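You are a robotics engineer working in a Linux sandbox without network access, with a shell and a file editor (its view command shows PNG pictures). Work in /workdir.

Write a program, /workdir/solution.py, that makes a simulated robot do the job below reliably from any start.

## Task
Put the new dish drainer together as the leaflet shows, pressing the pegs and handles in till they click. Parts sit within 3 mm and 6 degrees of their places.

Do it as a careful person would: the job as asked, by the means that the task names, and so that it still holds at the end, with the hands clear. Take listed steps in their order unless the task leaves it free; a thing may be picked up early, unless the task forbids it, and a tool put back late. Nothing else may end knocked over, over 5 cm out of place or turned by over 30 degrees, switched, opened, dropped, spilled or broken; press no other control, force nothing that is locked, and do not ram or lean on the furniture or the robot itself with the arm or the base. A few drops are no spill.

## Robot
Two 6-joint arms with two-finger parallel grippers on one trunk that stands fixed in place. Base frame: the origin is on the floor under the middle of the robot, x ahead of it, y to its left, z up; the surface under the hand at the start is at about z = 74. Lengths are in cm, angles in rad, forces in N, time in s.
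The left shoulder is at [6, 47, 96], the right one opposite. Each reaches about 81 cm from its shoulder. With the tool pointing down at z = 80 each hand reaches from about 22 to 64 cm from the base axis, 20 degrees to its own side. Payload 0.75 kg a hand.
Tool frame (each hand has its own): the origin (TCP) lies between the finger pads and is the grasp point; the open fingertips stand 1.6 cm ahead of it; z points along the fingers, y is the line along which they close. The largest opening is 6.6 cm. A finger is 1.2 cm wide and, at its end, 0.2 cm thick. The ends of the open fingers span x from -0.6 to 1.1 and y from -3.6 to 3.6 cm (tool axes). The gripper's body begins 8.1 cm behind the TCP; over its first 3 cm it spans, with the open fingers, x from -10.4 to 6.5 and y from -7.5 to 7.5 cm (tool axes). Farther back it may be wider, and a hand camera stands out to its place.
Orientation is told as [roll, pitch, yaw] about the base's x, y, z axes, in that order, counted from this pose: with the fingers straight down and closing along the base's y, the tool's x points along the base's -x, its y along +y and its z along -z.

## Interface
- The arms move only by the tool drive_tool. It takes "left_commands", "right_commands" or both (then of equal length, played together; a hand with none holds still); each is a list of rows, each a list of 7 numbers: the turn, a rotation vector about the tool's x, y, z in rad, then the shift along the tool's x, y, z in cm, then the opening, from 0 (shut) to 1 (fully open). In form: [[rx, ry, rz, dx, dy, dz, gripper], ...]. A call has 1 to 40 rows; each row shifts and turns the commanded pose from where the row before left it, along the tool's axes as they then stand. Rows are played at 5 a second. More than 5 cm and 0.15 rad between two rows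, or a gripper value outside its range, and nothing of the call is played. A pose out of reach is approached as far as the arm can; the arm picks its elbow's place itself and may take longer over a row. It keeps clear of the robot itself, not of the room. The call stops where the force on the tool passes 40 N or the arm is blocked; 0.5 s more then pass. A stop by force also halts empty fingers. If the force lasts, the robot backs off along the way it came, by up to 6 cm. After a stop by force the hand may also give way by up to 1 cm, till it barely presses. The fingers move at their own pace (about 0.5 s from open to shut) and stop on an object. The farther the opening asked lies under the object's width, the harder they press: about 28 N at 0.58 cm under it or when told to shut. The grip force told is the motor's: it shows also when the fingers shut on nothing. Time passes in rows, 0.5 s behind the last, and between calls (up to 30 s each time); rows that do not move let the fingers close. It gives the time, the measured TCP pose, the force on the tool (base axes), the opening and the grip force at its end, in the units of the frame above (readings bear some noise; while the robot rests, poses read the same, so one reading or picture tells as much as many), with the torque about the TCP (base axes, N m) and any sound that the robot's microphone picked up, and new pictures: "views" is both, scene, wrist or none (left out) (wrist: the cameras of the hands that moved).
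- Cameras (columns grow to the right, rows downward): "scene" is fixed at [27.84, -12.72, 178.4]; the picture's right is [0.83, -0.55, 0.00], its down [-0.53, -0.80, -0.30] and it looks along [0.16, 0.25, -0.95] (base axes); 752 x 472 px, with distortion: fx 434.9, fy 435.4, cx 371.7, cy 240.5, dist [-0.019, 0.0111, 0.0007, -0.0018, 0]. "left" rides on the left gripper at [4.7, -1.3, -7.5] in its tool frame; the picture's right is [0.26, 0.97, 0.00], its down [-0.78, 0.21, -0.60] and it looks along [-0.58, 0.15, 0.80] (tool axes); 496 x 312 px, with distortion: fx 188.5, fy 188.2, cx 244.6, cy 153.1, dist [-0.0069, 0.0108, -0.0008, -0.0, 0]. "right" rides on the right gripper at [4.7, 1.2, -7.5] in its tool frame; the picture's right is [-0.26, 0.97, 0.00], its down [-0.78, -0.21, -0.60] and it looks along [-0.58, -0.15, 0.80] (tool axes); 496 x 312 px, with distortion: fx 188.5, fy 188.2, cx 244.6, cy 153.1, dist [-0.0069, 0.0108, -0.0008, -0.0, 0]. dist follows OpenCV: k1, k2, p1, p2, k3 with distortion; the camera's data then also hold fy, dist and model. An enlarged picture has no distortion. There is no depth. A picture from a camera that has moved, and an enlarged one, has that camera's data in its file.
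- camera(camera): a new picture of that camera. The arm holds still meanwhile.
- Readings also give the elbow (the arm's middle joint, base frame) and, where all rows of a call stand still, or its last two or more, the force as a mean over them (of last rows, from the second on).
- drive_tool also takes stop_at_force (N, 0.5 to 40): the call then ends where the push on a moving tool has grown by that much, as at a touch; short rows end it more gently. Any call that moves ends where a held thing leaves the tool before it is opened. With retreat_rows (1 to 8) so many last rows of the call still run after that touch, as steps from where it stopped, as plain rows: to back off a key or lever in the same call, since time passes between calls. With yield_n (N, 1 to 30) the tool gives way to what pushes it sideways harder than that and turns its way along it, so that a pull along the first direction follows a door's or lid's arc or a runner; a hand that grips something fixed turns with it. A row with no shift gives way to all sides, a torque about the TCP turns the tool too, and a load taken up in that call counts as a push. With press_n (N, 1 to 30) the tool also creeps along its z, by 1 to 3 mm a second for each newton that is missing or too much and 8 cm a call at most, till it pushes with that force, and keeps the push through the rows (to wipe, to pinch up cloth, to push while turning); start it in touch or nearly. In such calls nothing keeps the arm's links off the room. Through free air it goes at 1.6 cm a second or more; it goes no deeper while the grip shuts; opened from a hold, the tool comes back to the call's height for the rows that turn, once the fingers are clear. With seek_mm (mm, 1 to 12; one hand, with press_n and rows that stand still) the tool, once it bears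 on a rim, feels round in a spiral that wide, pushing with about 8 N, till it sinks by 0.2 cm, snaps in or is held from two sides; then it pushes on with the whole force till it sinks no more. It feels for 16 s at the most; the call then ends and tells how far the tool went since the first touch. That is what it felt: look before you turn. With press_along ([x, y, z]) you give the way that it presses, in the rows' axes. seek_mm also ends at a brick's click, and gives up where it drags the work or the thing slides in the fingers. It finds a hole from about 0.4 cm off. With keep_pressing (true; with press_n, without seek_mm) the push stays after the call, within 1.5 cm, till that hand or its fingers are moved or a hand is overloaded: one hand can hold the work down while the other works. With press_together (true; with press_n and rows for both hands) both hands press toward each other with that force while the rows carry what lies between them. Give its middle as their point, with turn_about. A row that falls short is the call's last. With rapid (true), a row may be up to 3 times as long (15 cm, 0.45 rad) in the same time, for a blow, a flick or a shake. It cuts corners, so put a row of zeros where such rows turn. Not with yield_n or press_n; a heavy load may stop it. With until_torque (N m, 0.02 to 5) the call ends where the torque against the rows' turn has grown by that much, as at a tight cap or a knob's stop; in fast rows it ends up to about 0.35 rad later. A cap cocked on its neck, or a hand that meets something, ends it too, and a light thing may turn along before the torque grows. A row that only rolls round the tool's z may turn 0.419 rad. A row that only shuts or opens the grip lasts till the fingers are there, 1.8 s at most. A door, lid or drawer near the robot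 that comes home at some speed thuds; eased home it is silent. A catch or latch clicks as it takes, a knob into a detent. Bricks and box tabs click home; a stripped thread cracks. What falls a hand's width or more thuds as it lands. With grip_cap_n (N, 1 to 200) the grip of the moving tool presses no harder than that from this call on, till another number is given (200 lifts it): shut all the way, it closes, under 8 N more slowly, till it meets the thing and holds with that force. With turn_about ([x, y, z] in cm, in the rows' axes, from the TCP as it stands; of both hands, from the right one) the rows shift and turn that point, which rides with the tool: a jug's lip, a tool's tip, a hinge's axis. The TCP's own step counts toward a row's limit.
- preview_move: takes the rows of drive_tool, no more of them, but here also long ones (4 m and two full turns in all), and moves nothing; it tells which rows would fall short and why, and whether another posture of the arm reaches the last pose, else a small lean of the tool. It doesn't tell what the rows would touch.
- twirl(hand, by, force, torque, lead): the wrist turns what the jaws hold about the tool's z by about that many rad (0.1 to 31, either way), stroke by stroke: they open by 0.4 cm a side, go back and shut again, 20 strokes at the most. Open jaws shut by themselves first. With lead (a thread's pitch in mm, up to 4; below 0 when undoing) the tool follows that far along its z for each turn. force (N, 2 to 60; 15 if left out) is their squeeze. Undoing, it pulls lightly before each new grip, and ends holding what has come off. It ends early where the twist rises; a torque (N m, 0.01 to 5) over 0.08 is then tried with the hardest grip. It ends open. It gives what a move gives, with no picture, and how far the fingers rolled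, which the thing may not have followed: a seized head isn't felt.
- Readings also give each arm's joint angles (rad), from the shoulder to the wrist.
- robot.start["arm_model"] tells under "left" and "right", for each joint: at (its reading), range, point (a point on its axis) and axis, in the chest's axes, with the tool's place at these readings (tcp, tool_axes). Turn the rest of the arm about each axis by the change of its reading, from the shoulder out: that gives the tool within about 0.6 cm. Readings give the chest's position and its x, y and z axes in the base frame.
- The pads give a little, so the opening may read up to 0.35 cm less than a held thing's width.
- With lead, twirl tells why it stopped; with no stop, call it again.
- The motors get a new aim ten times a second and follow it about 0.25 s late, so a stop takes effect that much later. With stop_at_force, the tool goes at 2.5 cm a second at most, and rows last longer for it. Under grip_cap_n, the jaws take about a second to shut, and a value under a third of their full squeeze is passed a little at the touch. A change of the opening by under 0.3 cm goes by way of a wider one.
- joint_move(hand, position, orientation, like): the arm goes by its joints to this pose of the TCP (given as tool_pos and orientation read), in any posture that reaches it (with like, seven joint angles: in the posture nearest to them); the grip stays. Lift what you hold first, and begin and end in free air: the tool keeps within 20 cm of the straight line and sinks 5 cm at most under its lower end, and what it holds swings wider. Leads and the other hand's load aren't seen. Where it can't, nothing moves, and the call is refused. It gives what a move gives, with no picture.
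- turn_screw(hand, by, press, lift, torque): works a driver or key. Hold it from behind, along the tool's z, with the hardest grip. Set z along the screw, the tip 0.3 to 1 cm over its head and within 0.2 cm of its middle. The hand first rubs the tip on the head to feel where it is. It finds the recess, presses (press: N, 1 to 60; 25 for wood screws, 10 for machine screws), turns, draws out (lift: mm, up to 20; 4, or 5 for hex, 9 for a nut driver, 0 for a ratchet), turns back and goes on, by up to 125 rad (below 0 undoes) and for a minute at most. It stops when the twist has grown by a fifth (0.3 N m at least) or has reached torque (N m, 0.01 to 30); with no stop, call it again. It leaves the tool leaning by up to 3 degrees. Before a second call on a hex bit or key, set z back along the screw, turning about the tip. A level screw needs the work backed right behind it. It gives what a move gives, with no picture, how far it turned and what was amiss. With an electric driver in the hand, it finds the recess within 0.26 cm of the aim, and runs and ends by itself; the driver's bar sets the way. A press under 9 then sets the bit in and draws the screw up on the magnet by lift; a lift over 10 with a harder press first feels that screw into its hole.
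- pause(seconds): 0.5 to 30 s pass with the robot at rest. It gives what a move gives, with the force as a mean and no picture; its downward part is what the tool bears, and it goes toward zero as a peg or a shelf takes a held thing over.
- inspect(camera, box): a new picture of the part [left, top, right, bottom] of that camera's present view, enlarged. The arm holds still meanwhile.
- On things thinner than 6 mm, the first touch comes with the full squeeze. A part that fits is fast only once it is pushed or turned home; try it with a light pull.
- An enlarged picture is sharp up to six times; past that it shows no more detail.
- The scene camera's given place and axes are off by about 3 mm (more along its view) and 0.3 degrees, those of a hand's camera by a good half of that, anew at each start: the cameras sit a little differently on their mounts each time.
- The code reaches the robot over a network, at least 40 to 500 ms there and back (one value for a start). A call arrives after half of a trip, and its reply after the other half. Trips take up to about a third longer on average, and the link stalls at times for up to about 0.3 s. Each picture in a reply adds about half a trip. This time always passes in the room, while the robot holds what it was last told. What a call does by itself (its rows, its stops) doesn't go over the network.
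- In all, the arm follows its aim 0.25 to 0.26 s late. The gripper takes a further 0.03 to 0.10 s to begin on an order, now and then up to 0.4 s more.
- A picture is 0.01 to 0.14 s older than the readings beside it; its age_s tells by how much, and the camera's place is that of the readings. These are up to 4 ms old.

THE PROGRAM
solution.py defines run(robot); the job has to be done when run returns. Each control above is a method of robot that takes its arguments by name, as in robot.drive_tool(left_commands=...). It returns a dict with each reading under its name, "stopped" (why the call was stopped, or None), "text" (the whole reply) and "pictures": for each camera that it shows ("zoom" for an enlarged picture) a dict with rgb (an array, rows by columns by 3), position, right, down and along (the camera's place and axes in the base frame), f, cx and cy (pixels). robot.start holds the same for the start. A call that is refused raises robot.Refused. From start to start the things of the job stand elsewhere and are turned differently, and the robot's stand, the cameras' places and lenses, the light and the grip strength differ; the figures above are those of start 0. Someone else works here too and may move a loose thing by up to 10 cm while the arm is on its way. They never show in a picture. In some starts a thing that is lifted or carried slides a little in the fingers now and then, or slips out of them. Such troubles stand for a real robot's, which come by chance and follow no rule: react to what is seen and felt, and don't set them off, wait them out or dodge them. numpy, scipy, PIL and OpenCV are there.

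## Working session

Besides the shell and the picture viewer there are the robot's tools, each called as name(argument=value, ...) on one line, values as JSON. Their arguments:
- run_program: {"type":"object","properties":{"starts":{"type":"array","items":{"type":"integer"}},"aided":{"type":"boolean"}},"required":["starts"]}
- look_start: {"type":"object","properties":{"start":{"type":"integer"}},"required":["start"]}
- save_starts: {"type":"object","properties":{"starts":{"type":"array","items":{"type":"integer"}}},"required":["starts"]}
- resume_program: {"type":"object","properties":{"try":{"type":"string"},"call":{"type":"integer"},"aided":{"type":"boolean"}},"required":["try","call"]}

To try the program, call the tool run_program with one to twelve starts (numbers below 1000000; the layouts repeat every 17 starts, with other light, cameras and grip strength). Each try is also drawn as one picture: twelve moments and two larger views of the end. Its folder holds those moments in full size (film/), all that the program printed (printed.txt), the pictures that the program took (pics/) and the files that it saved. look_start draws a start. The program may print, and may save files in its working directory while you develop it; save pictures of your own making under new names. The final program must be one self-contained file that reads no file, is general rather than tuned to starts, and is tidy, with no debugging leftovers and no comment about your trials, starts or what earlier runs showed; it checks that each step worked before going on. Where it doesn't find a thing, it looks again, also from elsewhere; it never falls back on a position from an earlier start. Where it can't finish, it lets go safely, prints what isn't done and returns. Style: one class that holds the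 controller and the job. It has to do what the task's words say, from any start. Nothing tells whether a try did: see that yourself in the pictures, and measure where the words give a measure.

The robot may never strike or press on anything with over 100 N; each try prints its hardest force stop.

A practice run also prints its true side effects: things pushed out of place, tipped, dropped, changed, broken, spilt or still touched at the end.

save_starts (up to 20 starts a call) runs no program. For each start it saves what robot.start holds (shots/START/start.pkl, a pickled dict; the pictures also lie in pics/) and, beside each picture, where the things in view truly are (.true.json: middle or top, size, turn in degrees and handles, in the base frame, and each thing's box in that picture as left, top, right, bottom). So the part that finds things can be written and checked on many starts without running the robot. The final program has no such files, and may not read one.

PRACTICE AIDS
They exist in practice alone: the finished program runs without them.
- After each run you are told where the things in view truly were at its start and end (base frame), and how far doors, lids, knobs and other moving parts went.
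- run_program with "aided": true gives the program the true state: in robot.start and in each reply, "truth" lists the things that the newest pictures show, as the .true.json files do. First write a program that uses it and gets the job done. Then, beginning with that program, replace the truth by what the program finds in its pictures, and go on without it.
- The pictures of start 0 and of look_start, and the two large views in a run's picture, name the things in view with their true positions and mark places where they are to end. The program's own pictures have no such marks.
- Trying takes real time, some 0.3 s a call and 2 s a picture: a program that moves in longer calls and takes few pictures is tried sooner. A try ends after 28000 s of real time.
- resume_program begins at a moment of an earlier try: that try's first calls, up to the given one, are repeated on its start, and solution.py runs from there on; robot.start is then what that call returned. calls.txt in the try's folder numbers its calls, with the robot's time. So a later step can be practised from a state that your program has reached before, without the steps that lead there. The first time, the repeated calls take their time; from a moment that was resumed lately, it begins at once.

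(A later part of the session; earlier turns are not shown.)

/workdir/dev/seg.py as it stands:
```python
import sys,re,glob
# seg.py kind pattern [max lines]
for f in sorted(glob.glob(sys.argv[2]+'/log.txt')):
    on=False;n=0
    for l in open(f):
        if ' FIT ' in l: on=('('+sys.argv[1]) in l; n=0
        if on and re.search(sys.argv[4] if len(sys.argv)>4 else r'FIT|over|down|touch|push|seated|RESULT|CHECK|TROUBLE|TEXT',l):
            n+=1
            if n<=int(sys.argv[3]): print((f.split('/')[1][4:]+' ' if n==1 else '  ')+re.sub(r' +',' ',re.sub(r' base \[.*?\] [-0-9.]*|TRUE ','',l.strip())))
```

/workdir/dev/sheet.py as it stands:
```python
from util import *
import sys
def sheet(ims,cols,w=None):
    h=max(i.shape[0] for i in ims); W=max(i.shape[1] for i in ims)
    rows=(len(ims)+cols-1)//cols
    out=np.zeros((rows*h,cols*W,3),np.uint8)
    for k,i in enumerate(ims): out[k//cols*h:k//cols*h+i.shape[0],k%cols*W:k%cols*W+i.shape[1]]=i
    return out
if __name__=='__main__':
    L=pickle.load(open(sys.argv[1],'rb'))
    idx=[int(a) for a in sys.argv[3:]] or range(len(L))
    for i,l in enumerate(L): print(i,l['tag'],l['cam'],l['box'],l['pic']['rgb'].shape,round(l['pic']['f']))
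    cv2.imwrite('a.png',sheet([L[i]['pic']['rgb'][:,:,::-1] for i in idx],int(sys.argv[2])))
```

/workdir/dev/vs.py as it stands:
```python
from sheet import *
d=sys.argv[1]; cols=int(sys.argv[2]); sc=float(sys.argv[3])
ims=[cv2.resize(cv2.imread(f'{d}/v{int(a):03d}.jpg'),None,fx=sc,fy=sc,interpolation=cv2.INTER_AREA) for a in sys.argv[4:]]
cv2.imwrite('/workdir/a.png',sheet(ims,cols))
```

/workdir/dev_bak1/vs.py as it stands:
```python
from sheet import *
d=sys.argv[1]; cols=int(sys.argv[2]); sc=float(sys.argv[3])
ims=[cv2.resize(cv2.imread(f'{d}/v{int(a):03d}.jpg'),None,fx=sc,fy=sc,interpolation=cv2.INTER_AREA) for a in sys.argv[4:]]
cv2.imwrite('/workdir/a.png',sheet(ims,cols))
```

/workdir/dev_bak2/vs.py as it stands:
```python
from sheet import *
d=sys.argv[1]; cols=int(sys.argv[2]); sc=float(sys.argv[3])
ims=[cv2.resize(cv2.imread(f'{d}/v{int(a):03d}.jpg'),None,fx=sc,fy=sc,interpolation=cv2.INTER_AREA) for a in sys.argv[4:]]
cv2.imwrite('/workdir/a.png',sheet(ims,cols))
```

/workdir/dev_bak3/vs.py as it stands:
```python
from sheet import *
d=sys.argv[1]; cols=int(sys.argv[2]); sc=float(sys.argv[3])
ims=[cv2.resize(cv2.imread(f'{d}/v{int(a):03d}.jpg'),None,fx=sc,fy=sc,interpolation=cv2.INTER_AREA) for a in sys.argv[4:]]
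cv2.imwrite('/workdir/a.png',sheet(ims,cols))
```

run_program(starts=[37,40,48,50,42,52,54,56], aided=true)

```text
start 37: the program ran to its end; ended at 460 s after 206 calls; force stops 0; side effects: none; picture: runs/027_start37/film.png
truly, at the start (base frame, cm): drainer base middle [47.3, -3.9, 75.2], turned -89.0 degrees; tall plate hoop middle [54.5, 33.9, 79.1], turned -90.0 degrees; tall plate hoop middle [40.5, 26.9, 79.1], turned -90.0 degrees; tall plate hoop middle [54.5, 19.9, 79.1], turned -90.0 degrees; low plate hoop middle [40.5, 33.9, 77.7], turned -90.0 degrees; low plate hoop middle [54.5, 26.9, 77.7], turned -90.0 degrees; low plate hoop middle [40.5, 19.9, 77.7], turned -90.0 degrees; cutlery cup middle [54.6, -31.5, 79.1], turned -89.0 degrees; cutlery cup middle [30.3, -12.7, 78.7], turned -110.0 degrees; tumbler peg middle [34.6, -31.0, 79.1], turned 91.0 degrees; tumbler peg middle [34.7, -36.0, 79.1], turned 91.0 degrees; tumbler peg middle [34.9, -41.0, 79.1], turned 91.0 degrees; tumbler peg middle [35.0, -46.0, 79.1], turned 91.0 degrees; drainer handle middle [51.3, -40.1, 77.6], turned -89.0 degrees; drainer handle middle [51.5, -46.1, 77.6], turned -89.0 degrees; peg packing tray middle [45.3, -38.3, 74.8], turned -89.0 degrees
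truly, at the end (base frame, cm): drainer base middle [43.4, -5.6, 75.2], turned -53.0 degrees; tall plate hoop middle [54.5, 33.9, 79.1], turned -90.0 degrees; tall plate hoop middle [40.5, 26.9, 79.1], turned -90.0 degrees; tall plate hoop middle [54.5, 19.9, 79.1], turned -90.0 degrees; low plate hoop middle [40.5, 33.9, 77.7], turned -90.0 degrees; low plate hoop middle [54.5, 26.9, 77.7], turned -90.0 degrees; low plate hoop middle [40.5, 19.9, 77.7], turned -90.0 degrees; cutlery cup middle [54.5, -31.6, 79.1], turned -89.0 degrees; cutlery cup middle [42.8, -33.8, 79.1], turned -178.0 degrees; tumbler peg middle [34.5, -31.1, 79.1], turned 91.0 degrees; tumbler peg middle [39.9, -12.6, 79.2], turned 37.0 degrees; tumbler peg middle [35.4, -7.0, 79.2], turned 37.0 degrees; tumbler peg middle [31.2, -1.3, 79.2], turned -83.0 degrees; drainer handle middle [52.5, -17.7, 77.7], turned -53.0 degrees; drainer handle middle [34.3, 6.6, 77.7], turned -53.0 degrees

start 40: the program ran to its end; ended at 284 s after 134 calls; force stops 0; side effects: drainer handle is still touched; picture: runs/027_start40/film.png
truly, at the start (base frame, cm): drainer base middle [52.3, 10.8, 75.2], turned -94.0 degrees; tall plate hoop middle [53.9, 49.3, 79.1], turned -93.0 degrees; tall plate hoop middle [39.6, 43.1, 79.1], turned -93.0 degrees; tall plate hoop middle [53.1, 35.3, 79.1], turned -93.0 degrees; low plate hoop middle [40.0, 50.1, 77.7], turned -93.0 degrees; low plate hoop middle [53.5, 42.3, 77.7], turned -93.0 degrees; low plate hoop middle [39.2, 36.1, 77.7], turned -93.0 degrees; cutlery cup middle [64.6, -20.6, 78.7], turned -37.0 degrees; cutlery cup middle [29.6, -3.1, 78.7], turned 63.0 degrees; tumbler peg middle [35.0, -14.0, 79.1], turned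 90.0 degrees; tumbler peg middle [35.0, -19.0, 79.1], turned 90.0 degrees; tumbler peg middle [35.0, -24.0, 79.1], turned 90.0 degrees; tumbler peg middle [35.0, -29.0, 79.1], turned 90.0 degrees; drainer handle middle [51.5, -23.5, 77.6], turned -90.0 degrees; drainer handle middle [51.5, -29.5, 77.6], turned -90.0 degrees; hoop packing tray middle [46.6, 42.7, 74.8], turned -93.0 degrees
truly, at the end (base frame, cm): drainer base middle [41.6, 6.5, 75.2], turned -12.0 degrees; tall plate hoop middle [53.9, 49.3, 79.1], turned -93.0 degrees; tall plate hoop middle [39.6, 43.1, 79.1], turned -93.0 degrees; tall plate hoop middle [53.1, 35.3, 79.1], turned -93.0 degrees; low plate hoop middle [40.0, 50.1, 77.7], turned -93.0 degrees; low plate hoop middle [53.5, 42.3, 77.7], turned -93.0 degrees; low plate hoop middle [39.2, 36.1, 77.7], turned -93.0 degrees; cutlery cup middle [64.6, -20.6, 78.7], turned -37.0 degrees; cutlery cup middle [44.0, -46.6, 78.7], turned 0.0 degrees; tumbler peg middle [35.1, -14.2, 79.1], turned 90.0 degrees; tumbler peg middle [35.1, -19.2, 79.1], turned 90.0 degrees; tumbler peg middle [35.0, -24.2, 79.1], turned 90.0 degrees; tumbler peg middle [35.0, -29.2, 79.1], turned 90.0 degrees; drainer handle middle [56.4, 2.8, 78.3], turned -13.0 degrees; drainer handle middle [27.1, 10.9, 78.8], turned -11.0 degrees; peg packing tray middle [45.5, -21.7, 74.8], turned -90.0 degrees

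start 48: the program ran to its end; ended at 491 s after 228 calls; force stops 0; side effects: none; picture: runs/027_start48/film.png
truly, at the start (base frame, cm): drainer base middle [47.7, 7.7, 75.2], turned -173.0 degrees; tall plate hoop middle [58.6, 41.6, 79.1], turned -93.0 degrees; tall plate hoop middle [44.3, 35.5, 79.1], turned -93.0 degrees; tall plate hoop middle [57.8, 27.7, 79.1], turned -93.0 degrees; low plate hoop middle [44.7, 42.4, 77.7], turned -93.0 degrees; low plate hoop middle [58.2, 34.7, 77.7], turned -93.0 degrees; low plate hoop middle [43.8, 28.5, 77.7], turned -93.0 degrees; cutlery cup middle [50.4, -25.6, 79.1], turned 10.0 degrees; cutlery cup middle [42.3, -10.6, 78.7], turned -14.0 degrees; tumbler peg middle [39.7, -21.5, 79.1], turned 92.0 degrees; tumbler peg middle [39.9, -26.5, 79.1], turned 92.0 degrees; tumbler peg middle [40.1, -31.5, 79.1], turned 92.0 degrees; tumbler peg middle [40.3, -36.5, 79.1], turned 92.0 degrees; drainer handle middle [56.5, -30.4, 77.6], turned -88.0 degrees; drainer handle middle [56.8, -36.4, 77.6], turned -88.0 degrees; peg packing tray middle [50.5, -28.6, 74.8], turned -88.0 degrees
truly, at the end (base frame, cm): drainer base middle [46.3, 1.3, 75.2], turned -32.0 degrees; tall plate hoop middle [58.6, 41.6, 79.1], turned -93.0 degrees; tall plate hoop middle [44.3, 35.5, 79.1], turned -93.0 degrees; tall plate hoop middle [57.8, 27.7, 79.1], turned -93.0 degrees; low plate hoop middle [44.7, 42.4, 77.7], turned -93.0 degrees; low plate hoop middle [58.2, 34.7, 77.7], turned -93.0 degrees; low plate hoop middle [43.8, 28.5, 77.7], turned -93.0 degrees; cutlery cup middle [50.4, -26.3, 79.1], turned 10.0 degrees; cutlery cup middle [43.8, -46.1, 78.7], turned -85.0 degrees; tumbler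 peg middle [39.6, -22.3, 79.1], turned 93.0 degrees; tumbler peg middle [33.5, 1.1, 79.2], turned 141.0 degrees; tumbler peg middle [39.6, -2.7, 79.2], turned 118.0 degrees; tumbler peg middle [45.6, -6.7, 79.2], turned 149.0 degrees; drainer handle middle [33.4, 9.4, 77.7], turned 147.0 degrees; drainer handle middle [59.1, -6.8, 77.7], turned -32.0 degrees

start 50: the program ran to its end; ended at 414 s after 193 calls; force stops 0; side effects: none; picture: runs/027_start50/film.png
truly, at the start (base frame, cm): drainer base middle [49.1, 11.0, 75.2], turned -87.0 degrees; tall plate hoop middle [52.5, 48.5, 79.1], turned -90.0 degrees; tall plate hoop middle [38.5, 41.5, 79.1], turned -90.0 degrees; tall plate hoop middle [52.5, 34.5, 79.1], turned -90.0 degrees; low plate hoop middle [38.5, 48.5, 77.7], turned -90.0 degrees; low plate hoop middle [52.5, 41.5, 77.7], turned -90.0 degrees; low plate hoop middle [38.5, 34.5, 77.7], turned -90.0 degrees; cutlery cup middle [55.0, -15.0, 79.1], turned -90.0 degrees; cutlery cup middle [34.4, -39.3, 78.7], turned 34.0 degrees; tumbler peg middle [35.0, -14.0, 79.1], turned 90.0 degrees; tumbler peg middle [35.0, -19.0, 79.1], turned 90.0 degrees; tumbler peg middle [35.0, -24.0, 79.1], turned 90.0 degrees; tumbler peg middle [35.0, -29.0, 79.1], turned 90.0 degrees; drainer handle middle [51.5, -23.5, 77.6], turned -90.0 degrees; drainer handle middle [51.5, -29.5, 77.6], turned -90.0 degrees; hoop packing tray middle [45.5, 41.5, 74.8], turned -90.0 degrees
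truly, at the end (base frame, cm): drainer base middle [41.6, 5.4, 75.2], turned -15.0 degrees; tall plate hoop middle [52.5, 48.6, 79.1], turned -90.0 degrees; tall plate hoop middle [38.5, 41.6, 79.1], turned -90.0 degrees; tall plate hoop middle [52.5, 34.6, 79.1], turned -90.0 degrees; low plate hoop middle [38.5, 48.6, 77.7], turned -90.0 degrees; low plate hoop middle [52.5, 41.6, 77.7], turned -90.0 degrees; low plate hoop middle [38.5, 34.6, 77.7], turned -90.0 degrees; cutlery cup middle [55.1, -16.0, 79.1], turned -90.0 degrees; cutlery cup middle [34.4, -39.3, 78.7], turned 34.0 degrees; tumbler peg middle [35.2, -15.0, 79.1], turned 90.0 degrees; tumbler peg middle [43.3, -2.3, 79.2], turned 137.0 degrees; tumbler peg middle [36.5, -0.4, 79.2], turned 136.0 degrees; tumbler peg middle [29.3, 1.3, 79.2], turned 13.0 degrees; drainer handle middle [56.3, 1.4, 77.7], turned -15.0 degrees; drainer handle middle [26.9, 9.4, 77.7], turned -16.0 degrees

start 42: the program ran to its end; ended at 366 s after 145 calls; force stops 0; side effects: drainer handle is still touched; picture: runs/027_start42/film.png
truly, at the start (base frame, cm): drainer base middle [48.6, 10.2, 75.2], turned 157.0 degrees; tall plate hoop middle [57.7, 48.3, 79.1], turned -88.0 degrees; tall plate hoop middle [43.9, 40.9, 79.1], turned -88.0 degrees; tall plate hoop middle [58.1, 34.3, 79.1], turned -88.0 degrees; low plate hoop middle [43.7, 47.9, 77.7], turned -88.0 degrees; low plate hoop middle [57.9, 41.3, 77.7], turned -88.0 degrees; low plate hoop middle [44.1, 33.9, 77.7], turned -88.0 degrees; cutlery cup middle [47.0, -24.5, 79.1], turned 180.0 degrees; cutlery cup middle [53.1, -39.2, 78.7], turned -65.0 degrees; tumbler peg middle [40.0, -14.0, 79.1], turned 90.0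 degrees; tumbler peg middle [40.0, -19.0, 79.1], turned 90.0 degrees; tumbler peg middle [40.0, -24.0, 79.1], turned 90.0 degrees; tumbler peg middle [40.0, -29.0, 79.1], turned 90.0 degrees; drainer handle middle [56.5, -23.5, 77.6], turned -90.0 degrees; drainer handle middle [56.5, -29.5, 77.6], turned -90.0 degrees; hoop packing tray middle [50.9, 41.1, 74.8], turned -88.0 degrees
truly, at the end (base frame, cm): drainer base middle [45.7, 5.0, 75.2], turned -10.0 degrees; tall plate hoop middle [57.6, 48.6, 79.1], turned -89.0 degrees; tall plate hoop middle [43.8, 41.2, 79.1], turned -89.0 degrees; tall plate hoop middle [57.9, 34.6, 79.1], turned -89.0 degrees; low plate hoop middle [43.7, 48.2, 77.7], turned -89.0 degrees; low plate hoop middle [57.8, 41.6, 77.7], turned -89.0 degrees; low plate hoop middle [44.0, 34.2, 77.7], turned -89.0 degrees; cutlery cup middle [47.4, -25.8, 79.1], turned -179.0 degrees; cutlery cup middle [53.1, -39.2, 78.7], turned -65.0 degrees; tumbler peg middle [40.1, -15.4, 79.1], turned 91.0 degrees; tumbler peg middle [40.2, -20.4, 79.1], turned 91.0 degrees; tumbler peg middle [40.3, -25.4, 79.1], turned 91.0 degrees; tumbler peg middle [40.4, -30.4, 79.1], turned 91.0 degrees; drainer handle middle [60.7, 2.4, 77.7], turned -10.0 degrees; drainer handle middle [30.9, 8.1, 79.7], turned -9.0 degrees; peg packing tray middle [50.8, -22.7, 74.8], turned -88.0 degrees

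start 52: the program ran to its end; ended at 78 s after 21 calls; force stops 0; side effects: none; picture: runs/027_start52/film.png
truly, at the start (base frame, cm): drainer base middle [53.2, 4.8, 75.2], turned 178.0 degrees; tall plate hoop middle [64.2, 38.8, 79.1], turned -86.0 degrees; tall plate hoop middle [50.7, 30.9, 79.1], turned -86.0 degrees; tall plate hoop middle [65.2, 24.9, 79.1], turned -86.0 degrees; low plate hoop middle [50.2, 37.8, 77.7], turned -86.0 degrees; low plate hoop middle [64.7, 31.9, 77.7], turned -86.0 degrees; low plate hoop middle [51.2, 23.9, 77.7], turned -86.0 degrees; cutlery cup middle [38.5, -26.5, 78.7], turned -86.0 degrees; cutlery cup middle [37.4, -36.1, 78.7], turned 14.0 degrees; tumbler peg middle [47.2, -23.6, 79.1], turned 91.0 degrees; tumbler peg middle [47.3, -28.6, 79.1], turned 91.0 degrees; tumbler peg middle [47.4, -33.6, 79.1], turned 91.0 degrees; tumbler peg middle [47.4, -38.6, 79.1], turned 91.0 degrees; drainer handle middle [63.8, -32.9, 77.6], turned -89.0 degrees; drainer handle middle [63.9, -38.9, 77.6], turned -89.0 degrees
truly, at the end (base frame, cm): drainer base middle [53.2, 4.8, 75.2], turned 178.0 degrees; tall plate hoop middle [64.2, 38.8, 79.1], turned -86.0 degrees; tall plate hoop middle [50.7, 30.9, 79.1], turned -86.0 degrees; tall plate hoop middle [65.2, 24.9, 79.1], turned -86.0 degrees; low plate hoop middle [50.2, 37.8, 77.7], turned -86.0 degrees; low plate hoop middle [64.7, 31.9, 77.7], turned -86.0 degrees; low plate hoop middle [51.2, 23.9, 77.7], turned -86.0 degrees; cutlery cup middle [38.5, -26.5, 78.7], turned -86.0 degrees; cutlery cup middle [37.4, -36.1, 78.7], turned 14.0 degrees; tumbler peg middle [47.2, -23.6, 79.1], turned 91.0 degrees; tumbler peg middle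 [47.3, -28.6, 79.1], turned 91.0 degrees; tumbler peg middle [47.4, -33.6, 79.1], turned 91.0 degrees; tumbler peg middle [47.4, -38.6, 79.1], turned 91.0 degrees; drainer handle middle [63.8, -32.9, 77.6], turned -89.0 degrees; drainer handle middle [63.9, -38.9, 77.6], turned -89.0 degrees
no place for the base brings its seats within reach
no place for the base brings its seats within reach
no place for the base brings its seats within reach
no place for the base brings its seats within reach
no place for the base brings its seats within reach
no place for the base brings its seats within reach

start 54: the program ran to its end; ended at 220 s after 70 calls; force stops 0; side effects: none; picture: runs/027_start54/film.png
truly, at the start (base frame, cm): drainer base middle [47.3, -3.9, 75.2], turned -89.0 degrees; tall plate hoop middle [54.5, 33.9, 79.1], turned -90.0 degrees; tall plate hoop middle [40.5, 26.9, 79.1], turned -90.0 degrees; tall plate hoop middle [54.5, 19.9, 79.1], turned -90.0 degrees; low plate hoop middle [40.5, 33.9, 77.7], turned -90.0 degrees; low plate hoop middle [54.5, 26.9, 77.7], turned -90.0 degrees; low plate hoop middle [40.5, 19.9, 77.7], turned -90.0 degrees; cutlery cup middle [54.6, -31.5, 79.1], turned -89.0 degrees; cutlery cup middle [30.3, -12.7, 78.7], turned -110.0 degrees; tumbler peg middle [34.6, -31.0, 79.1], turned 91.0 degrees; tumbler peg middle [34.7, -36.0, 79.1], turned 91.0 degrees; tumbler peg middle [34.9, -41.0, 79.1], turned 91.0 degrees; tumbler peg middle [35.0, -46.0, 79.1], turned 91.0 degrees; drainer handle middle [51.3, -40.1, 77.6], turned -89.0 degrees; drainer handle middle [51.5, -46.1, 77.6], turned -89.0 degrees; peg packing tray middle [45.3, -38.3, 74.8], turned -89.0 degrees
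truly, at the end (base frame, cm): drainer base middle [47.3, -3.9, 75.2], turned -89.0 degrees; tall plate hoop middle [54.5, 33.9, 79.1], turned -90.0 degrees; tall plate hoop middle [40.5, 26.9, 79.1], turned -90.0 degrees; tall plate hoop middle [54.5, 19.9, 79.1], turned -90.0 degrees; low plate hoop middle [40.5, 33.9, 77.7], turned -90.0 degrees; low plate hoop middle [54.5, 26.9, 77.7], turned -90.0 degrees; low plate hoop middle [40.5, 19.9, 77.7], turned -90.0 degrees; cutlery cup middle [54.6, -31.5, 79.1], turned -89.0 degrees; cutlery cup middle [27.9, -6.6, 78.7], turned -111.0 degrees; tumbler peg middle [34.9, -41.0, 79.1], turned 91.0 degrees; tumbler peg middle [35.0, -46.0, 79.1], turned 91.0 degrees; drainer handle middle [51.3, -40.1, 77.6], turned -89.0 degrees; drainer handle middle [51.5, -46.1, 77.6], turned -89.0 degrees
the cup is not where it was
not in sight: cup
not in sight: cup
not in sight: cup
not in sight: cup
not in sight: cup

start 56: the program ran to its end; ended at 83 s after 21 calls; force stops 0; side effects: none; picture: runs/027_start56/film.png
truly, at the start (base frame, cm): drainer base middle [51.8, 0.1, 75.2], turned 85.0 degrees; tall plate hoop middle [64.1, 40.1, 79.1], turned -88.0 degrees; tall plate hoop middle [50.3, 32.7, 79.1], turned -88.0 degrees; tall plate hoop middle [64.5, 26.1, 79.1], turned -88.0 degrees; low plate hoop middle [50.1, 39.6, 77.7], turned -88.0 degrees; low plate hoop middle [64.3, 33.1, 77.7], turned -88.0 degrees; low plate hoop middle [50.5, 25.7, 77.7], turned -88.0 degrees; cutlery cup middle [52.4, -29.6, 79.1], turned 19.0 degrees; cutlery cup middle [37.7, -37.4, 78.7], turned -14.0 degrees; tumbler peg middle [46.1, -25.7, 79.1], turned 93.0 degrees; tumbler peg middle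 [46.4, -30.7, 79.1], turned 93.0 degrees; tumbler peg middle [46.6, -35.7, 79.1], turned 93.0 degrees; tumbler peg middle [46.9, -40.7, 79.1], turned 93.0 degrees; drainer handle middle [63.1, -34.4, 77.6], turned -87.0 degrees; drainer handle middle [63.4, -40.4, 77.6], turned -87.0 degrees; peg packing tray middle [57.0, -32.7, 74.8], turned -87.0 degrees
truly, at the end (base frame, cm): drainer base middle [51.8, 0.1, 75.2], turned 85.0 degrees; tall plate hoop middle [64.1, 40.1, 79.1], turned -88.0 degrees; tall plate hoop middle [50.3, 32.7, 79.1], turned -88.0 degrees; tall plate hoop middle [64.5, 26.1, 79.1], turned -88.0 degrees; low plate hoop middle [50.1, 39.6, 77.7], turned -88.0 degrees; low plate hoop middle [64.3, 33.1, 77.7], turned -88.0 degrees; low plate hoop middle [50.5, 25.7, 77.7], turned -88.0 degrees; cutlery cup middle [52.4, -29.6, 79.1], turned 19.0 degrees; cutlery cup middle [37.7, -37.4, 78.7], turned -14.0 degrees; tumbler peg middle [46.1, -25.7, 79.1], turned 93.0 degrees; tumbler peg middle [46.4, -30.7, 79.1], turned 93.0 degrees; tumbler peg middle [46.6, -35.7, 79.1], turned 93.0 degrees; tumbler peg middle [46.9, -40.7, 79.1], turned 93.0 degrees; drainer handle middle [63.1, -34.4, 77.6], turned -87.0 degrees; drainer handle middle [63.4, -40.4, 77.6], turned -87.0 degrees
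no place for the base brings its seats within reach
no place for the base brings its seats within reach
no place for the base brings its seats within reach
no place for the base brings its seats within reach
no place for the base brings its seats within reach
no place for the base brings its seats within reach
```

```bash
cd /workdir; python dev/seg.py peg 'runs/027_start[35][07]' 24 'FIT|push|eased|leant|pull|TEXT|CHECK' | cut -c1-135 | sed 's/ yaw [-0-9]*//'
```

```text
start37 261/110 FIT (peg -10.80 -7.20 0) right 0.00 0.00
  306/130 push 6 [-0.04 0.20 0.37 | 0.3 -0.1 -0.1] d [-0.04 0.1 ] z 0.5 tilt 2
  TEXT heard: snap
  308/131 push 9 [-0.06 0.24 -0.06 | 0.5 -0.4 0.1] d [-0.14 0.11] z 0.1 tilt 2
  310/132 eased [-0.16 0.06 -0.07 | 0.1 -0.2 -0.0] d [-0.05 -0. ] z 0.1 tilt 2
  312/133 eased [-0.16 0.07 -0.06 | 0.1 -0.1 -0.0] d [-0.04 0.1 ] z 0.1 tilt 2
  316/136 CHECK peg 0.89 [-0.05 0.01 0.22 | -0.8 -0.8 -0.0] d [-0.04 0.1 ] z 0.1 tilt 2 #31
start37 316/136 FIT (peg -3.60 -7.20 0) right 0.00 0.00
  365/158 push 6 [0.06 -0.12 0.48 | -0.2 -0.1 -0.0] d [-0.02 -0.09] z 0.6 tilt 1
  TEXT heard: snap
  367/159 push 9 [0.10 -0.17 0.06 | -0.4 -0.2 -0.0] d [-0.02 -0.09] z 0.2 tilt 2
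  369/160 eased [0.08 -0.06 -0.03 | -0.1 -0.1 -0.0] d [-0.02 -0.09] z 0.1 tilt 1
  370/161 eased [0.05 -0.02 -0.04 | -0.0 0.0 -0.0] d [-0.1 -0.03] z 0.1 tilt 1
  372/162 leant [0.08 -0.05 -0.04 | 0.0 -0.1 0.0] d [-0.02 -0.09] z 0.1 tilt 1 [-1.5, 0.0, 3.8]
  375/163 leant [0.22 -0.12 -0.05 | -0.1 0.0 0.4] d [ 0.04 -0.01] z 0.1 tilt 1 [0.1, 1.0, 4.2]
  377/164 leant [0.27 -0.12 -0.06 | 0.2 0.2 0.6] d [-0.02 -0.09] z 0.1 tilt 1 [-0.9, 2.2, 4.8]
  381/167 CHECK peg 0.75 [-0.01 -0.01 0.01 | 0.5 0.3 0.0] d [-0.02 -0.09] z 0.1 tilt 1 #38
start37 381/167 FIT (peg 3.60 -7.20 0) right 0.00 0.00
  420/186 push 6 [-0.02 -0.01 0.43 | -0.1 -0.1 -0.0] d [-0.16 -0.03] z 0.6 tilt 1
  TEXT heard: snap
  421/187 push 9 [-0.03 -0.03 0.04 | -0.2 0.2 0.1] d [-0.16 -0.03] z 0.2 tilt 1
  423/188 eased [-0.03 -0.00 0.03 | -0.1 0.0 0.0] d [-0.16 -0.03] z 0.2 tilt 1
  425/189 eased [-0.04 0.02 0.03 | -0.1 0.0 0.0] d [-0.1 0.05] z 0.2 tilt 1
  427/190 pull 0.01 [-0.04 0.02 0.03 | -0.1 0.0 0.2] d [-0.1 0.05] z 0.2 tilt 1 [0.4, -0.1, -0.7]
  428/191 pull -1 [0.01 -0.00 0.05 | -0.1 -0.1 0.2] d [-0.02 -0.01] z 0.2 tilt 1 [0.5, 0.8, -5.6]
  430/192 pull -2 [-0.00 0.06 0.09 | 0.1 0.0 0.2] d [-0.1 0.05] z 0.3 tilt 1 [-0.3, 0.7, -6.1]
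  432/193 pull -3 [0.03 0.07 0.13 | 0.1 0.1 0.0] d [-0.1 0.05] z 0.3 tilt 1 [-0.9, -1.2, -6.3]
  434/194 pull -4 [-0.01 0.04 0.17 | 0.1 -0.1 0.0] d [-0.1 0.05] z 0.4 tilt 1 [0.1, -0.1, -6.6]
  435/195 pull -6 [-0.02 0.12 0.27 | 0.2 0.0 0.0] d [-0.02 -0.01] z 0.4 tilt 1 [-0.7, -0.7, -6.5]
  437/196 pull -8 [0.01 0.22 0.61 | 0.2 -0.1 0.2] d [-0.1 0.05] z 0.8 tilt 1 [-0.4, -0.3, -7.9]
  439/197 repush 3 [-0.07 -0.22 0.08 | -0.5 -0.2 -0.1] d [-0.1 0.05] z 0.3 tilt 1
  441/198 repush 6 [-0.06 -0.12 -0.12 | -0.3 -0.2 -0.0] d [-0.04 0.13] z 0.1 tilt 2
  443/199 repush 9 [-0.07 -0.08 -0.15 | -0.2 0.3 0.0] d [-0.04 0.13] z 0.1 tilt 2
  445/200 repush 12 [-0.05 -0.06 -0.15 | -0.1 -0.1 0.0] d [-0.04 0.13] z 0.1 tilt 2
  451/204 CHECK peg 0.76 [-0.02 -0.03 0.01 | -2.3 -0.4 0.0] d [-0.12 0.19] z 0.1 tilt 2 #45
start50 214/90 FIT (peg -10.80 -7.20 0) right 0.06 0.00
  256/110 push 6 [0.03 -0.04 0.52 | -0.1 -0.1 0.1] d [ 0. -0.08] z 0.6 tilt 1
  TEXT heard: snap
  257/111 push 9 [0.22 -0.09 0.04 | -0.3 -0.4 0.1] d [ 0.13 -0.01] z 0.1 tilt 2
  259/112 eased [0.09 0.03 -0.01 | 0.0 -0.2 0.1] d [ 0.13 -0.01] z 0.1 tilt 1
  261/113 eased [0.06 0.07 -0.02 | 0.1 -0.1 -0.1] d [0.03 0.01] z 0.1 tilt 0
  265/116 CHECK peg 0.79 [-0.04 -0.01 -0.07 | -0.9 0.8 0.0] d [0.03 0.01] z 0.1 tilt 0 #29
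start50 265/116 FIT (peg -3.60 -7.20 0) right 0.12 0.20
  304/135 push 6 [-0.10 -0.05 0.51 | 0.0 0.1 0.1] d [-0.25 -0.15] z 1.3 tilt 3
  305/136 push 9 [-0.09 -0.03 0.50 | 0.1 0.1 -0.1] d [-0.18 -0.08] z 1.3 tilt 4
  307/137 push 12 [-0.18 -0.04 0.31 | 0.1 0.2 -0.1] d [-0.25 -0.15] z 1.3 tilt 3
  322/146 push 6 [-0.23 -0.04 0.10 | 0.1 0.3 0.0] d [-0.25 -0.15] z 0.5 tilt 3
  TEXT heard: snap
  324/147 push 9 [-0.29 -0.01 -0.35 | 0.2 0.5 -0.1] d [-0.25 -0.15] z 0.1 tilt 3
  326/148 eased [-0.03 0.02 -0.35 | 0.0 -0.2 -0.1] d [-0.04 -0.08] z 0.1 tilt 1
  327/149 eased [-0.05 0.02 -0.35 | 0.0 -0.0 -0.1] d [-0.04 -0.08] z 0.1 tilt 1
  330/150 leant [0.16 0.04 -0.36 | -0.1 0.1 -0.1] d [ 0.04 -0.01] z 0.1 tilt 1 [-0.7, -0.8, 6.6]
  332/151 leant [0.40 0.06 -0.41 | 0.1 0.4 -0.1] d [ 0.25 -0.09] z 0.1 tilt 3 [0.7, 0.9, 9.0]
  334/152 leant [0.70 0.05 -0.37 | 0.0 0.1 -0.1] d [ 0.46 -0.02] z 0.1 tilt 5 [0.7, 0.5, 9.7]
  338/155 CHECK peg 0.72 [-0.10 -0.00 0.11 | -0.0 5.2 -0.0] d [ 0.39 -0.09] z 0.1 tilt 5 #38
start50 338/155 FIT (peg 3.60 -7.20 0) right 0.32 0.20
  373/173 push 6 [-0.16 -0.01 0.30 | -0.0 0.3 0.2] d [-0.28 0.08] z 0.5 tilt 3
  TEXT heard: snap
  375/174 push 9 [-0.29 0.00 -0.15 | 0.1 0.7 0.0] d [-0.28 0.08] z 0.1 tilt 4
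  377/175 eased [-0.02 0.02 -0.15 | 0.0 0.0 0.2] d [-0.21 0.01] z 0.1 tilt 2
  379/176 eased [-0.01 0.00 -0.15 | -0.1 -0.1 0.2] d [-0.21 0.01] z 0.1 tilt 2
  380/177 pull 0.01 [0.06 0.02 -0.15 | 0.0 -0.1 0.1] d [-0.14 0.08] z 0.1 tilt 2 [2.8, 4.3, 2.3]
  382/178 pull -1 [0.05 0.00 -0.12 | -0.1 -0.1 0.2] d [-0.14 0.08] z 0.1 tilt 2 [-0.6, 0.8, -6.0]
  384/179 pull -2 [0.07 -0.00 -0.12 | 0.0 -0.2 0.3] d [-0.14 0.08] z 0.1 tilt 2 [3.3, 4.3, -5.2]
  386/180 pull -3 [0.08 -0.01 -0.04 | -0.1 -0.3 0.2] d [-0.14 0.08] z 0.2 tilt 2 [-0.7, -1.9, -6.3]
  388/181 pull -4 [0.14 0.01 0.08 | -0.1 -0.3 0.2] d [-0.07 0.01] z 0.3 tilt 2 [-1.2, 1.2, -6.9]
  390/182 pull -6 [0.25 -0.02 0.27 | -0.1 -0.4 0.1] d [-0.07 0.01] z 0.5 tilt 2 [1.2, 0.7, -7.0]
  391/183 pull -8 [0.53 -0.05 0.78 | -0.1 -1.1 0.3] d [-0.18 0.09] z 1.0 tilt 2 [4.9, 5.8, -6.6]
  394/184 repush 3 [-0.61 0.05 -0.05 | 0.3 1.2 0.0] d [0.05 0.07] z 0.2 tilt 1
  396/185 repush 6 [-0.20 0.03 -0.19 | 0.1 0.4 0.0] d [0.19 0.07] z 0.1 tilt 4
  398/186 repush 9 [-0.10 0.05 -0.20 | 0.2 0.2 0.2] d [0.33 0.07] z 0.1 tilt 4
  400/187 repush 12 [-0.19 0.05 -0.57 | 0.1 0.6 0.2] d [0.19 0.07] z 0.1 tilt 3
  407/191 CHECK peg 0.72 [-0.10 0.00 0.15 | -0.5 3.4 0.0] d [0.19 0.07] z 0.1 tilt 3 #45
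```

```bash
cd /workdir; grep -v settle runs/027_start54/log.txt | cut -c1-140 | head -50
```

```text
11/3 survey base 0.64 [46.64 -2.24] -89.54 
11/3 survey hoop_tray 0.67 [46.85 28.57] 0.07 
11/3 survey peg_tray 0.55 [ 44.7  -36.79] 1.55 
11/4 survey cup 0.60 [ 54.04 -30.18  74.4 ] 3.81 
11/4 view #0
23/6 hand base 0.62 [0.78 1.52 -0.01 | 0.7 -0.7 4.0] #1
23/6 survey cup 0.75 [ 29.49 -11.2   74.  ] 69.64 
23/6 view #2
23/6 PLAN 4.44 6834 (left [-10.55  -8.88] 0 [44.14 -4.74] -52.04) handle8 handle9 peg10 peg11 peg12 
23/6 ASIDE right 0.00 [ 29.49 -11.2 ] [ 43.  -55.5] 
34/8 hand cup 0.08 [-0.42 2.14 -0.76 | 1.1 1.2 3.5] #3
34/8 TROUBLE the cup is not where it was 
40/10 survey base 0.64 [46.64 -2.24] -89.54 
40/10 survey hoop_tray 0.67 [46.85 28.57] 0.08 
40/10 survey peg_tray 0.55 [ 44.7  -36.79] 1.58 
40/11 survey cup 0.61 [ 54.04 -30.18  74.4 ] 3.88 
40/11 view #4
49/13 hand base 0.62 [0.70 1.59 -0.06 | 0.6 -0.7 4.0] #5
49/13 view #6
53/15 hand base 0.64 [-0.49 1.55 -0.25 | 0.5 -0.8 4.1] #7
53/15 view #8
65/18 hand base 0.71 [-1.52 0.79 0.38 | 0.6 0.6 -2.0] #9
65/18 view #10
69/20 hand base 0.67 [-0.61 1.49 0.62 | 0.7 0.5 -1.7] #11
69/20 view #12
69/20 TROUBLE not in sight: cup 
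76/22 survey base 0.64 [46.64 -2.24] -89.56 
76/22 survey hoop_tray 0.67 [46.85 28.57] 0.09 
76/22 survey peg_tray 0.55 [ 44.71 -36.79] 1.59 
76/23 survey cup 0.60 [ 54.04 -30.18  74.4 ] 3.84 
76/23 view #13
85/25 hand base 0.61 [0.72 1.60 -0.05 | 0.6 -0.6 4.0] #14
85/25 view #15
90/27 hand base 0.63 [-0.51 1.43 -0.29 | 0.7 -0.8 4.1] #16
90/27 view #17
102/30 hand base 0.69 [-1.52 0.73 0.47 | 0.6 0.7 -2.0] #18
102/30 view #19
106/32 hand base 0.68 [-0.65 1.48 0.62 | 0.6 0.4 -1.7] #20
106/32 view #21
106/32 TROUBLE not in sight: cup 
112/34 survey base 0.64 [46.64 -2.24] -89.55 
112/34 survey hoop_tray 0.67 [46.85 28.57] 0.06 
112/34 survey peg_tray 0.54 [ 44.71 -36.79] 1.60 
112/35 survey cup 0.60 [ 54.04 -30.18  74.4 ] 3.87 
112/35 view #22
121/37 hand base 0.60 [0.73 1.60 -0.06 | 0.5 -0.6 4.0] #23
121/37 view #24
126/39 hand base 0.63 [-0.48 1.49 -0.27 | 0.6 -0.8 4.1] #25
126/39 view #26
137/42 hand base 0.70 [-1.52 0.74 0.48 | 0.6 0.7 -1.9] #27
```

```bash
cd /workdir; python dev/vs.py runs/027_start54 3 0.36 4 6 8 10 12 3; python dev/seg.py handle 'runs/027_start[345][0278]' 60 'FIT|push|eased|pull|TEXT|CHECK' | cut -c1-135 | sed 's/ yaw [-0-9]*//' | head -90
```

```text
start37 112/41 FIT (handle -15.20 0 1.57) right 0.43 0.36
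  TEXT heard: snap
  172/62 push 6 [-0.34 -0.08 -0.29 | -0.1 0.8 0.0] d [-0.13 -0.08] z 0.0 tilt 0
  174/63 eased [-0.14 -0.02 -0.31 | -0.0 0.4 -0.0] d [ 0.01 -0.06] z 0.0 tilt 0
  176/64 eased [-0.06 -0.00 -0.31 | 0.0 0.2 -0.0] d [-0.07 0. ] z 0.0 tilt 0
  178/65 pull 0.01 [-0.07 -0.00 -0.29 | -0.0 0.2 -0.0] d [-0.07 0. ] z 0.1 tilt 0 [0.1, 0.3, -2.1]
  179/66 pull -1 [0.04 0.00 -0.02 | -0.0 0.2 -0.1] d [0.07 0.02] z 0.3 tilt 0 [-1.0, -2.9, -4.2]
  181/67 pull -2 [0.15 0.03 0.10 | 0.1 0.1 -0.2] d [ 0.01 -0.06] z 0.4 tilt 1 [-0.1, -0.5, -4.6]
  TEXT heard: pop
  183/68 pull -3 [0.31 0.05 0.33 | 0.1 -0.3 0.2] d [ 0.09 -0.12] z 0.8 tilt 1 [1.3, 2.5, -4.2]
  185/69 repush 3 [-0.21 -0.14 -0.17 | -0.2 0.7 0.2] d [-0.07 0. ] z 0.1 tilt 1
  TEXT heard: snap
  187/70 repush 6 [-0.26 -0.07 -0.30 | -0.1 0.9 0.0] d [-0.07 0. ] z 0.0 tilt 0
  194/74 CHECK handle 0.79 [0.01 0.01 -0.10 | 0.1 -0.2 -0.2] d [ 0.01 -0.06] z 0.0 tilt 0 #13
start37 194/74 FIT (handle 15.20 0 1.57) right 0.12 0.20
  TEXT heard: snap
  252/105 push 6 [-0.55 0.01 -0.14 | -0.1 0.8 0.1] d [ 0.13 -0.1 ] z 0.0 tilt 0
  255/106 eased [-0.24 0.01 -0.12 | 0.1 0.4 0.1] d [-0.07 -0.02] z 0.0 tilt 0
  256/107 eased [-0.11 -0.03 -0.13 | -0.1 0.2 0.2] d [ 0.01 -0.08] z 0.0 tilt 0
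  261/110 CHECK handle 0.91 [-0.02 -0.01 -0.06 | 0.2 -0.6 0.3] d [ 0.01 -0.08] z 0.0 tilt 0 #24
start40 11/5 FIT (handle 15.20 0 1.57) right 1.17 0.50
  TEXT heard: snap
  61/24 push 6 [-0.55 0.13 -0.08 | 0.2 0.8 -0.2] d [0.02 0.04] z 0.0 tilt 0
  63/25 eased [-0.11 0.28 -0.04 | 0.4 -0.0 0.1] d [-0.14 -0.05] z 0.0 tilt 0
  65/26 eased [-0.13 0.24 -0.04 | 0.4 -0.0 0.1] d [-0.04 -0.04] z 0.0 tilt 0
  67/27 pull 0.01 [-0.14 0.22 -0.00 | 0.2 0.1 0.2] d [-0.04 0.06] z 0.0 tilt 0 [-1.6, -1.5, -2.1]
  69/28 pull -1 [-0.09 0.16 0.05 | 0.2 -0.0 0.2] d [-0.04 -0.04] z 0.1 tilt 0 [-0.7, -0.3, -3.9]
  71/29 pull -2 [-0.05 0.19 0.13 | 0.2 -0.0 0.2] d [-0.14 0.05] z 0.2 tilt 0 [-1.2, -1.8, -5.5]
  72/30 pull -3 [0.13 0.18 0.24 | 0.1 -0.4 0.3] d [ 0.06 -0.03] z 0.3 tilt 0 [2.3, 3.5, -5.8]
  74/31 pull -4 [0.12 0.17 0.30 | 0.2 -0.3 0.5] d [0.06 0.07] z 0.3 tilt 1 [0.2, 0.4, -7.1]
  TEXT heard: pop
  76/32 pull -6 [0.68 0.57 1.66 | 0.9 -1.7 0.6] d [0.34 0.29] z 1.8 tilt 1 [3.0, 3.0, -2.2]
  79/33 repush 3 [-0.20 0.07 1.24 | 0.1 0.6 -0.1] d [-0.43 -0.17] z 1.3 tilt 2
  82/34 repush 6 [-0.20 0.18 1.07 | 0.5 0.5 0.2] d [-0.44 -0.07] z 1.1 tilt 2
  84/35 repush 9 [0.19 -0.21 0.80 | 0.3 0.7 -0.4] d [-0.32 -0.26] z 0.8 tilt 8
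  86/36 repush 12 [0.35 -0.41 0.64 | 0.2 0.5 -0.8] d [-0.22 -0.35] z 0.6 tilt 11
  93/40 CHECK handle 0.82 [-0.03 0.03 0.05 | 0.4 0.4 0.9] d [-0.24 0.05] z 0.6 tilt 9 #8
start40 180/77 FIT (handle -15.20 0 1.57) right 0.38 0.36
start42 75/22 FIT (handle 15.20 0 1.57) right 0.13 0.20
  TEXT heard: snap
  126/40 push 6 [-0.25 -0.24 -0.13 | -0.4 0.8 -0.3] d [-0.07 0.06] z 0.0 tilt 0
  129/41 eased [-0.10 -0.07 -0.14 | 0.0 0.4 -0.3] d [-0.07 0.06] z 0.0 tilt 0
  131/42 eased [-0.03 0.01 -0.14 | 0.1 0.1 -0.1] d [-0.05 -0.04] z 0.0 tilt 0
  133/43 pull 0.01 [0.02 -0.02 -0.11 | -0.1 -0.1 -0.2] d [ 0.04 -0.02] z 0.0 tilt 0 [-2.7, -1.7, -1.3]
  134/44 pull -1 [0.02 0.02 -0.10 | 0.1 0.0 -0.0] d [0.03 0.07] z 0.0 tilt 0 [4.7, 5.0, -3.9]
  136/45 pull -2 [0.07 0.04 0.00 | 0.1 -0.2 -0.0] d [-0.07 0.06] z 0.1 tilt 0 [-0.9, -1.7, -5.2]
  138/46 pull -3 [0.07 0.06 0.10 | 0.1 -0.1 -0.0] d [-0.07 0.06] z 0.2 tilt 0 [1.1, 2.0, -5.1]
  140/47 pull -4 [0.21 0.08 0.28 | 0.0 -0.4 0.1] d [0.13 0.09] z 0.4 tilt 1 [2.8, 1.9, -4.4]
  142/48 pull -6 [0.23 0.15 0.49 | 0.2 -0.4 0.1] d [0.13 0.09] z 0.6 tilt 1 [3.2, 3.2, -6.4]
  144/49 pull -8 [0.41 0.28 0.98 | 0.4 -0.8 0.3] d [-0.14 0.09] z 1.1 tilt 2 [0.2, -0.1, -8.1]
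  147/50 repush 3 [-0.45 -0.31 -0.09 | -0.5 1.0 -0.4] d [ 0.21 -0.04] z 0.0 tilt 0
  149/51 repush 6 [-0.15 0.03 -0.12 | -0.1 0.5 -0.2] d [-0.05 -0.04] z 0.0 tilt 0
  152/52 repush 9 [-0.13 0.05 -0.13 | 0.1 0.3 -0.2] d [-0.05 -0.04] z 0.0 tilt 0
  154/53 repush 12 [-0.13 0.05 -0.13 | 0.1 0.3 -0.2] d [-0.05 -0.04] z 0.0 tilt 0
  161/57 CHECK handle 0.86 [-0.03 0.01 -0.01 | 0.3 -1.5 0.1] d [-0.05 -0.04] z 0.0 tilt 0 #11
start42 218/77 FIT (handle -15.20 0 1.57) right 0.50 0.20
  291/106 push 6 [-0.14 0.09 0.95 | -0.3 0.2 0.0] d [ 0.85 -0.08] z 0.6 tilt 10
  293/107 push 9 [-0.19 0.05 0.94 | -0.2 0.6 -0.0] d [ 0.85 -0.08] z 0.6 tilt 10
  295/108 push 12 [-0.27 0.07 0.93 | -0.3 0.4 0.2] d [ 0.75 -0.1 ] z 0.6 tilt 10
  343/132 push 6 [-0.14 0.00 0.79 | 0.1 0.2 -0.1] d [ 0.58 -0.07] z 0.6 tilt 10
  345/133 push 9 [-0.03 -0.04 0.76 | -0.0 0.2 -0.1] d [ 0.6 -0.17] z 0.6 tilt 10
  347/134 push 12 [-0.09 0.02 0.76 | -0.3 0.0 0.1] d [ 0.48 -0.09] z 0.6 tilt 10
start48 109/40 FIT (handle 15.20 0 1.57) right 0.12 0.20
  TEXT heard: snap
  160/62 push 6 [-0.25 -0.12 -0.15 | -0.4 0.6 -0.1] d [-0.02 0.01] z 0.0 tilt 0
  162/63 eased [-0.19 0.01 -0.17 | -0.1 0.3 0.1] d [ 0.09 -0.07] z 0.0 tilt 0
  164/64 eased [-0.18 0.01 -0.17 | -0.1 0.3 0.1] d [ 0.09 -0.07] z 0.0 tilt 0
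  166/65 pull 0.01 [-0.12 0.03 -0.15 | -0.1 0.1 0.1] d [0.07 0.02] z 0.0 tilt 0 [-2.5, -3.3, -2.2]
  167/66 pull -1 [0.01 0.06 -0.10 | 0.1 -0.1 0.1] d [0.07 0.02] z 0.1 tilt 0 [0.9, 1.5, -5.1]
  169/67 pull -2 [0.08 0.07 -0.05 | 0.1 -0.1 0.2] d [0.17 0.04] z 0.1 tilt 0 [2.1, 1.4, -5.7]
  170/68 pull -3 [0.04 0.10 -0.03 | 0.2 -0.1 0.2] d [0.17 0.04] z 0.1 tilt 0 [-0.4, -0.7, -5.3]
  172/69 pull -4 [0.11 0.19 0.16 | 0.1 -0.1 0.1] d [-0.19 0.03] z 0.3 tilt 1 [-1.2, -1.9, -5.3]
  174/70 pull -6 [0.19 0.28 0.29 | 0.4 -0.2 0.2] d [-0.09 0.04] z 0.5 tilt 1 [-0.4, 1.0, -6.8]
  175/71 pull -8 [0.28 0.42 0.71 | 0.7 -0.4 0.2] d [-0.01 0.15] z 0.9 tilt 2 [1.9, 2.0, -6.8]
  177/72 repush 3 [-0.35 -0.29 -0.01 | -0.7 0.7 -0.2] d [-0.02 0.01] z 0.1 tilt 0
  180/73 repush 6 [-0.22 -0.18 -0.14 | -0.2 0.5 -0.1] d [-0.02 0.01] z 0.0 tilt 0
  182/74 repush 9 [-0.14 -0.07 -0.15 | -0.1 0.3 -0.1] d [0.07 0.02] z 0.0 tilt 0
  184/75 repush 12 [-0.13 -0.08 -0.16 | -0.2 0.2 -0.1] d [0.07 0.02] z 0.0 tilt 0
  189/79 CHECK handle 0.86 [-0.04 -0.00 -0.00 | 0.1 -0.8 0.2] d [ 0.09 -0.07] z 0.0 tilt 0 #13
start48 234/97 FIT (handle -15.20 0 1.57) right 4.46 0.20
  TEXT heard: snap
  309/129 push 6 [0.13 0.10 -0.44 | 0.1 -0.3 0.1] d [ 0.09 -0. ] z 0.0 tilt 0
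  310/130 eased [0.04 0.11 -0.45 | 0.3 -0.1 0.1] d [ 0.01 -0.06] z 0.0 tilt 0
  312/131 eased [0.02 0.10 -0.43 | 0.2 0.1 0.1] d [ 0.09 -0. ] z 0.0 tilt 0
  316/134 CHECK handle 0.92 [0.02 -0.00 -0.06 | 0.1 0.8 -0.4] d [ 0.09 -0. ] z 0.0 tilt 0 #27
start50 11/5 FIT (handle 15.20 0 1.57) right 0.53 0.36
  TEXT heard: snap
  63/24 push 6 [-0.26 -0.15 -0.29 | -0.1 0.8 -0.0] d [0.07 0.09] z 0.0 tilt 0
  65/25 eased [-0.13 -0.05 -0.32 | 0.1 0.3 -0.1] d [ 0.07 -0.01] z 0.0 tilt 0
  67/26 eased [0.04 0.04 -0.28 | 0.2 -0.1 0.1] d [-0.1 -0.02] z 0.0 tilt 0
```

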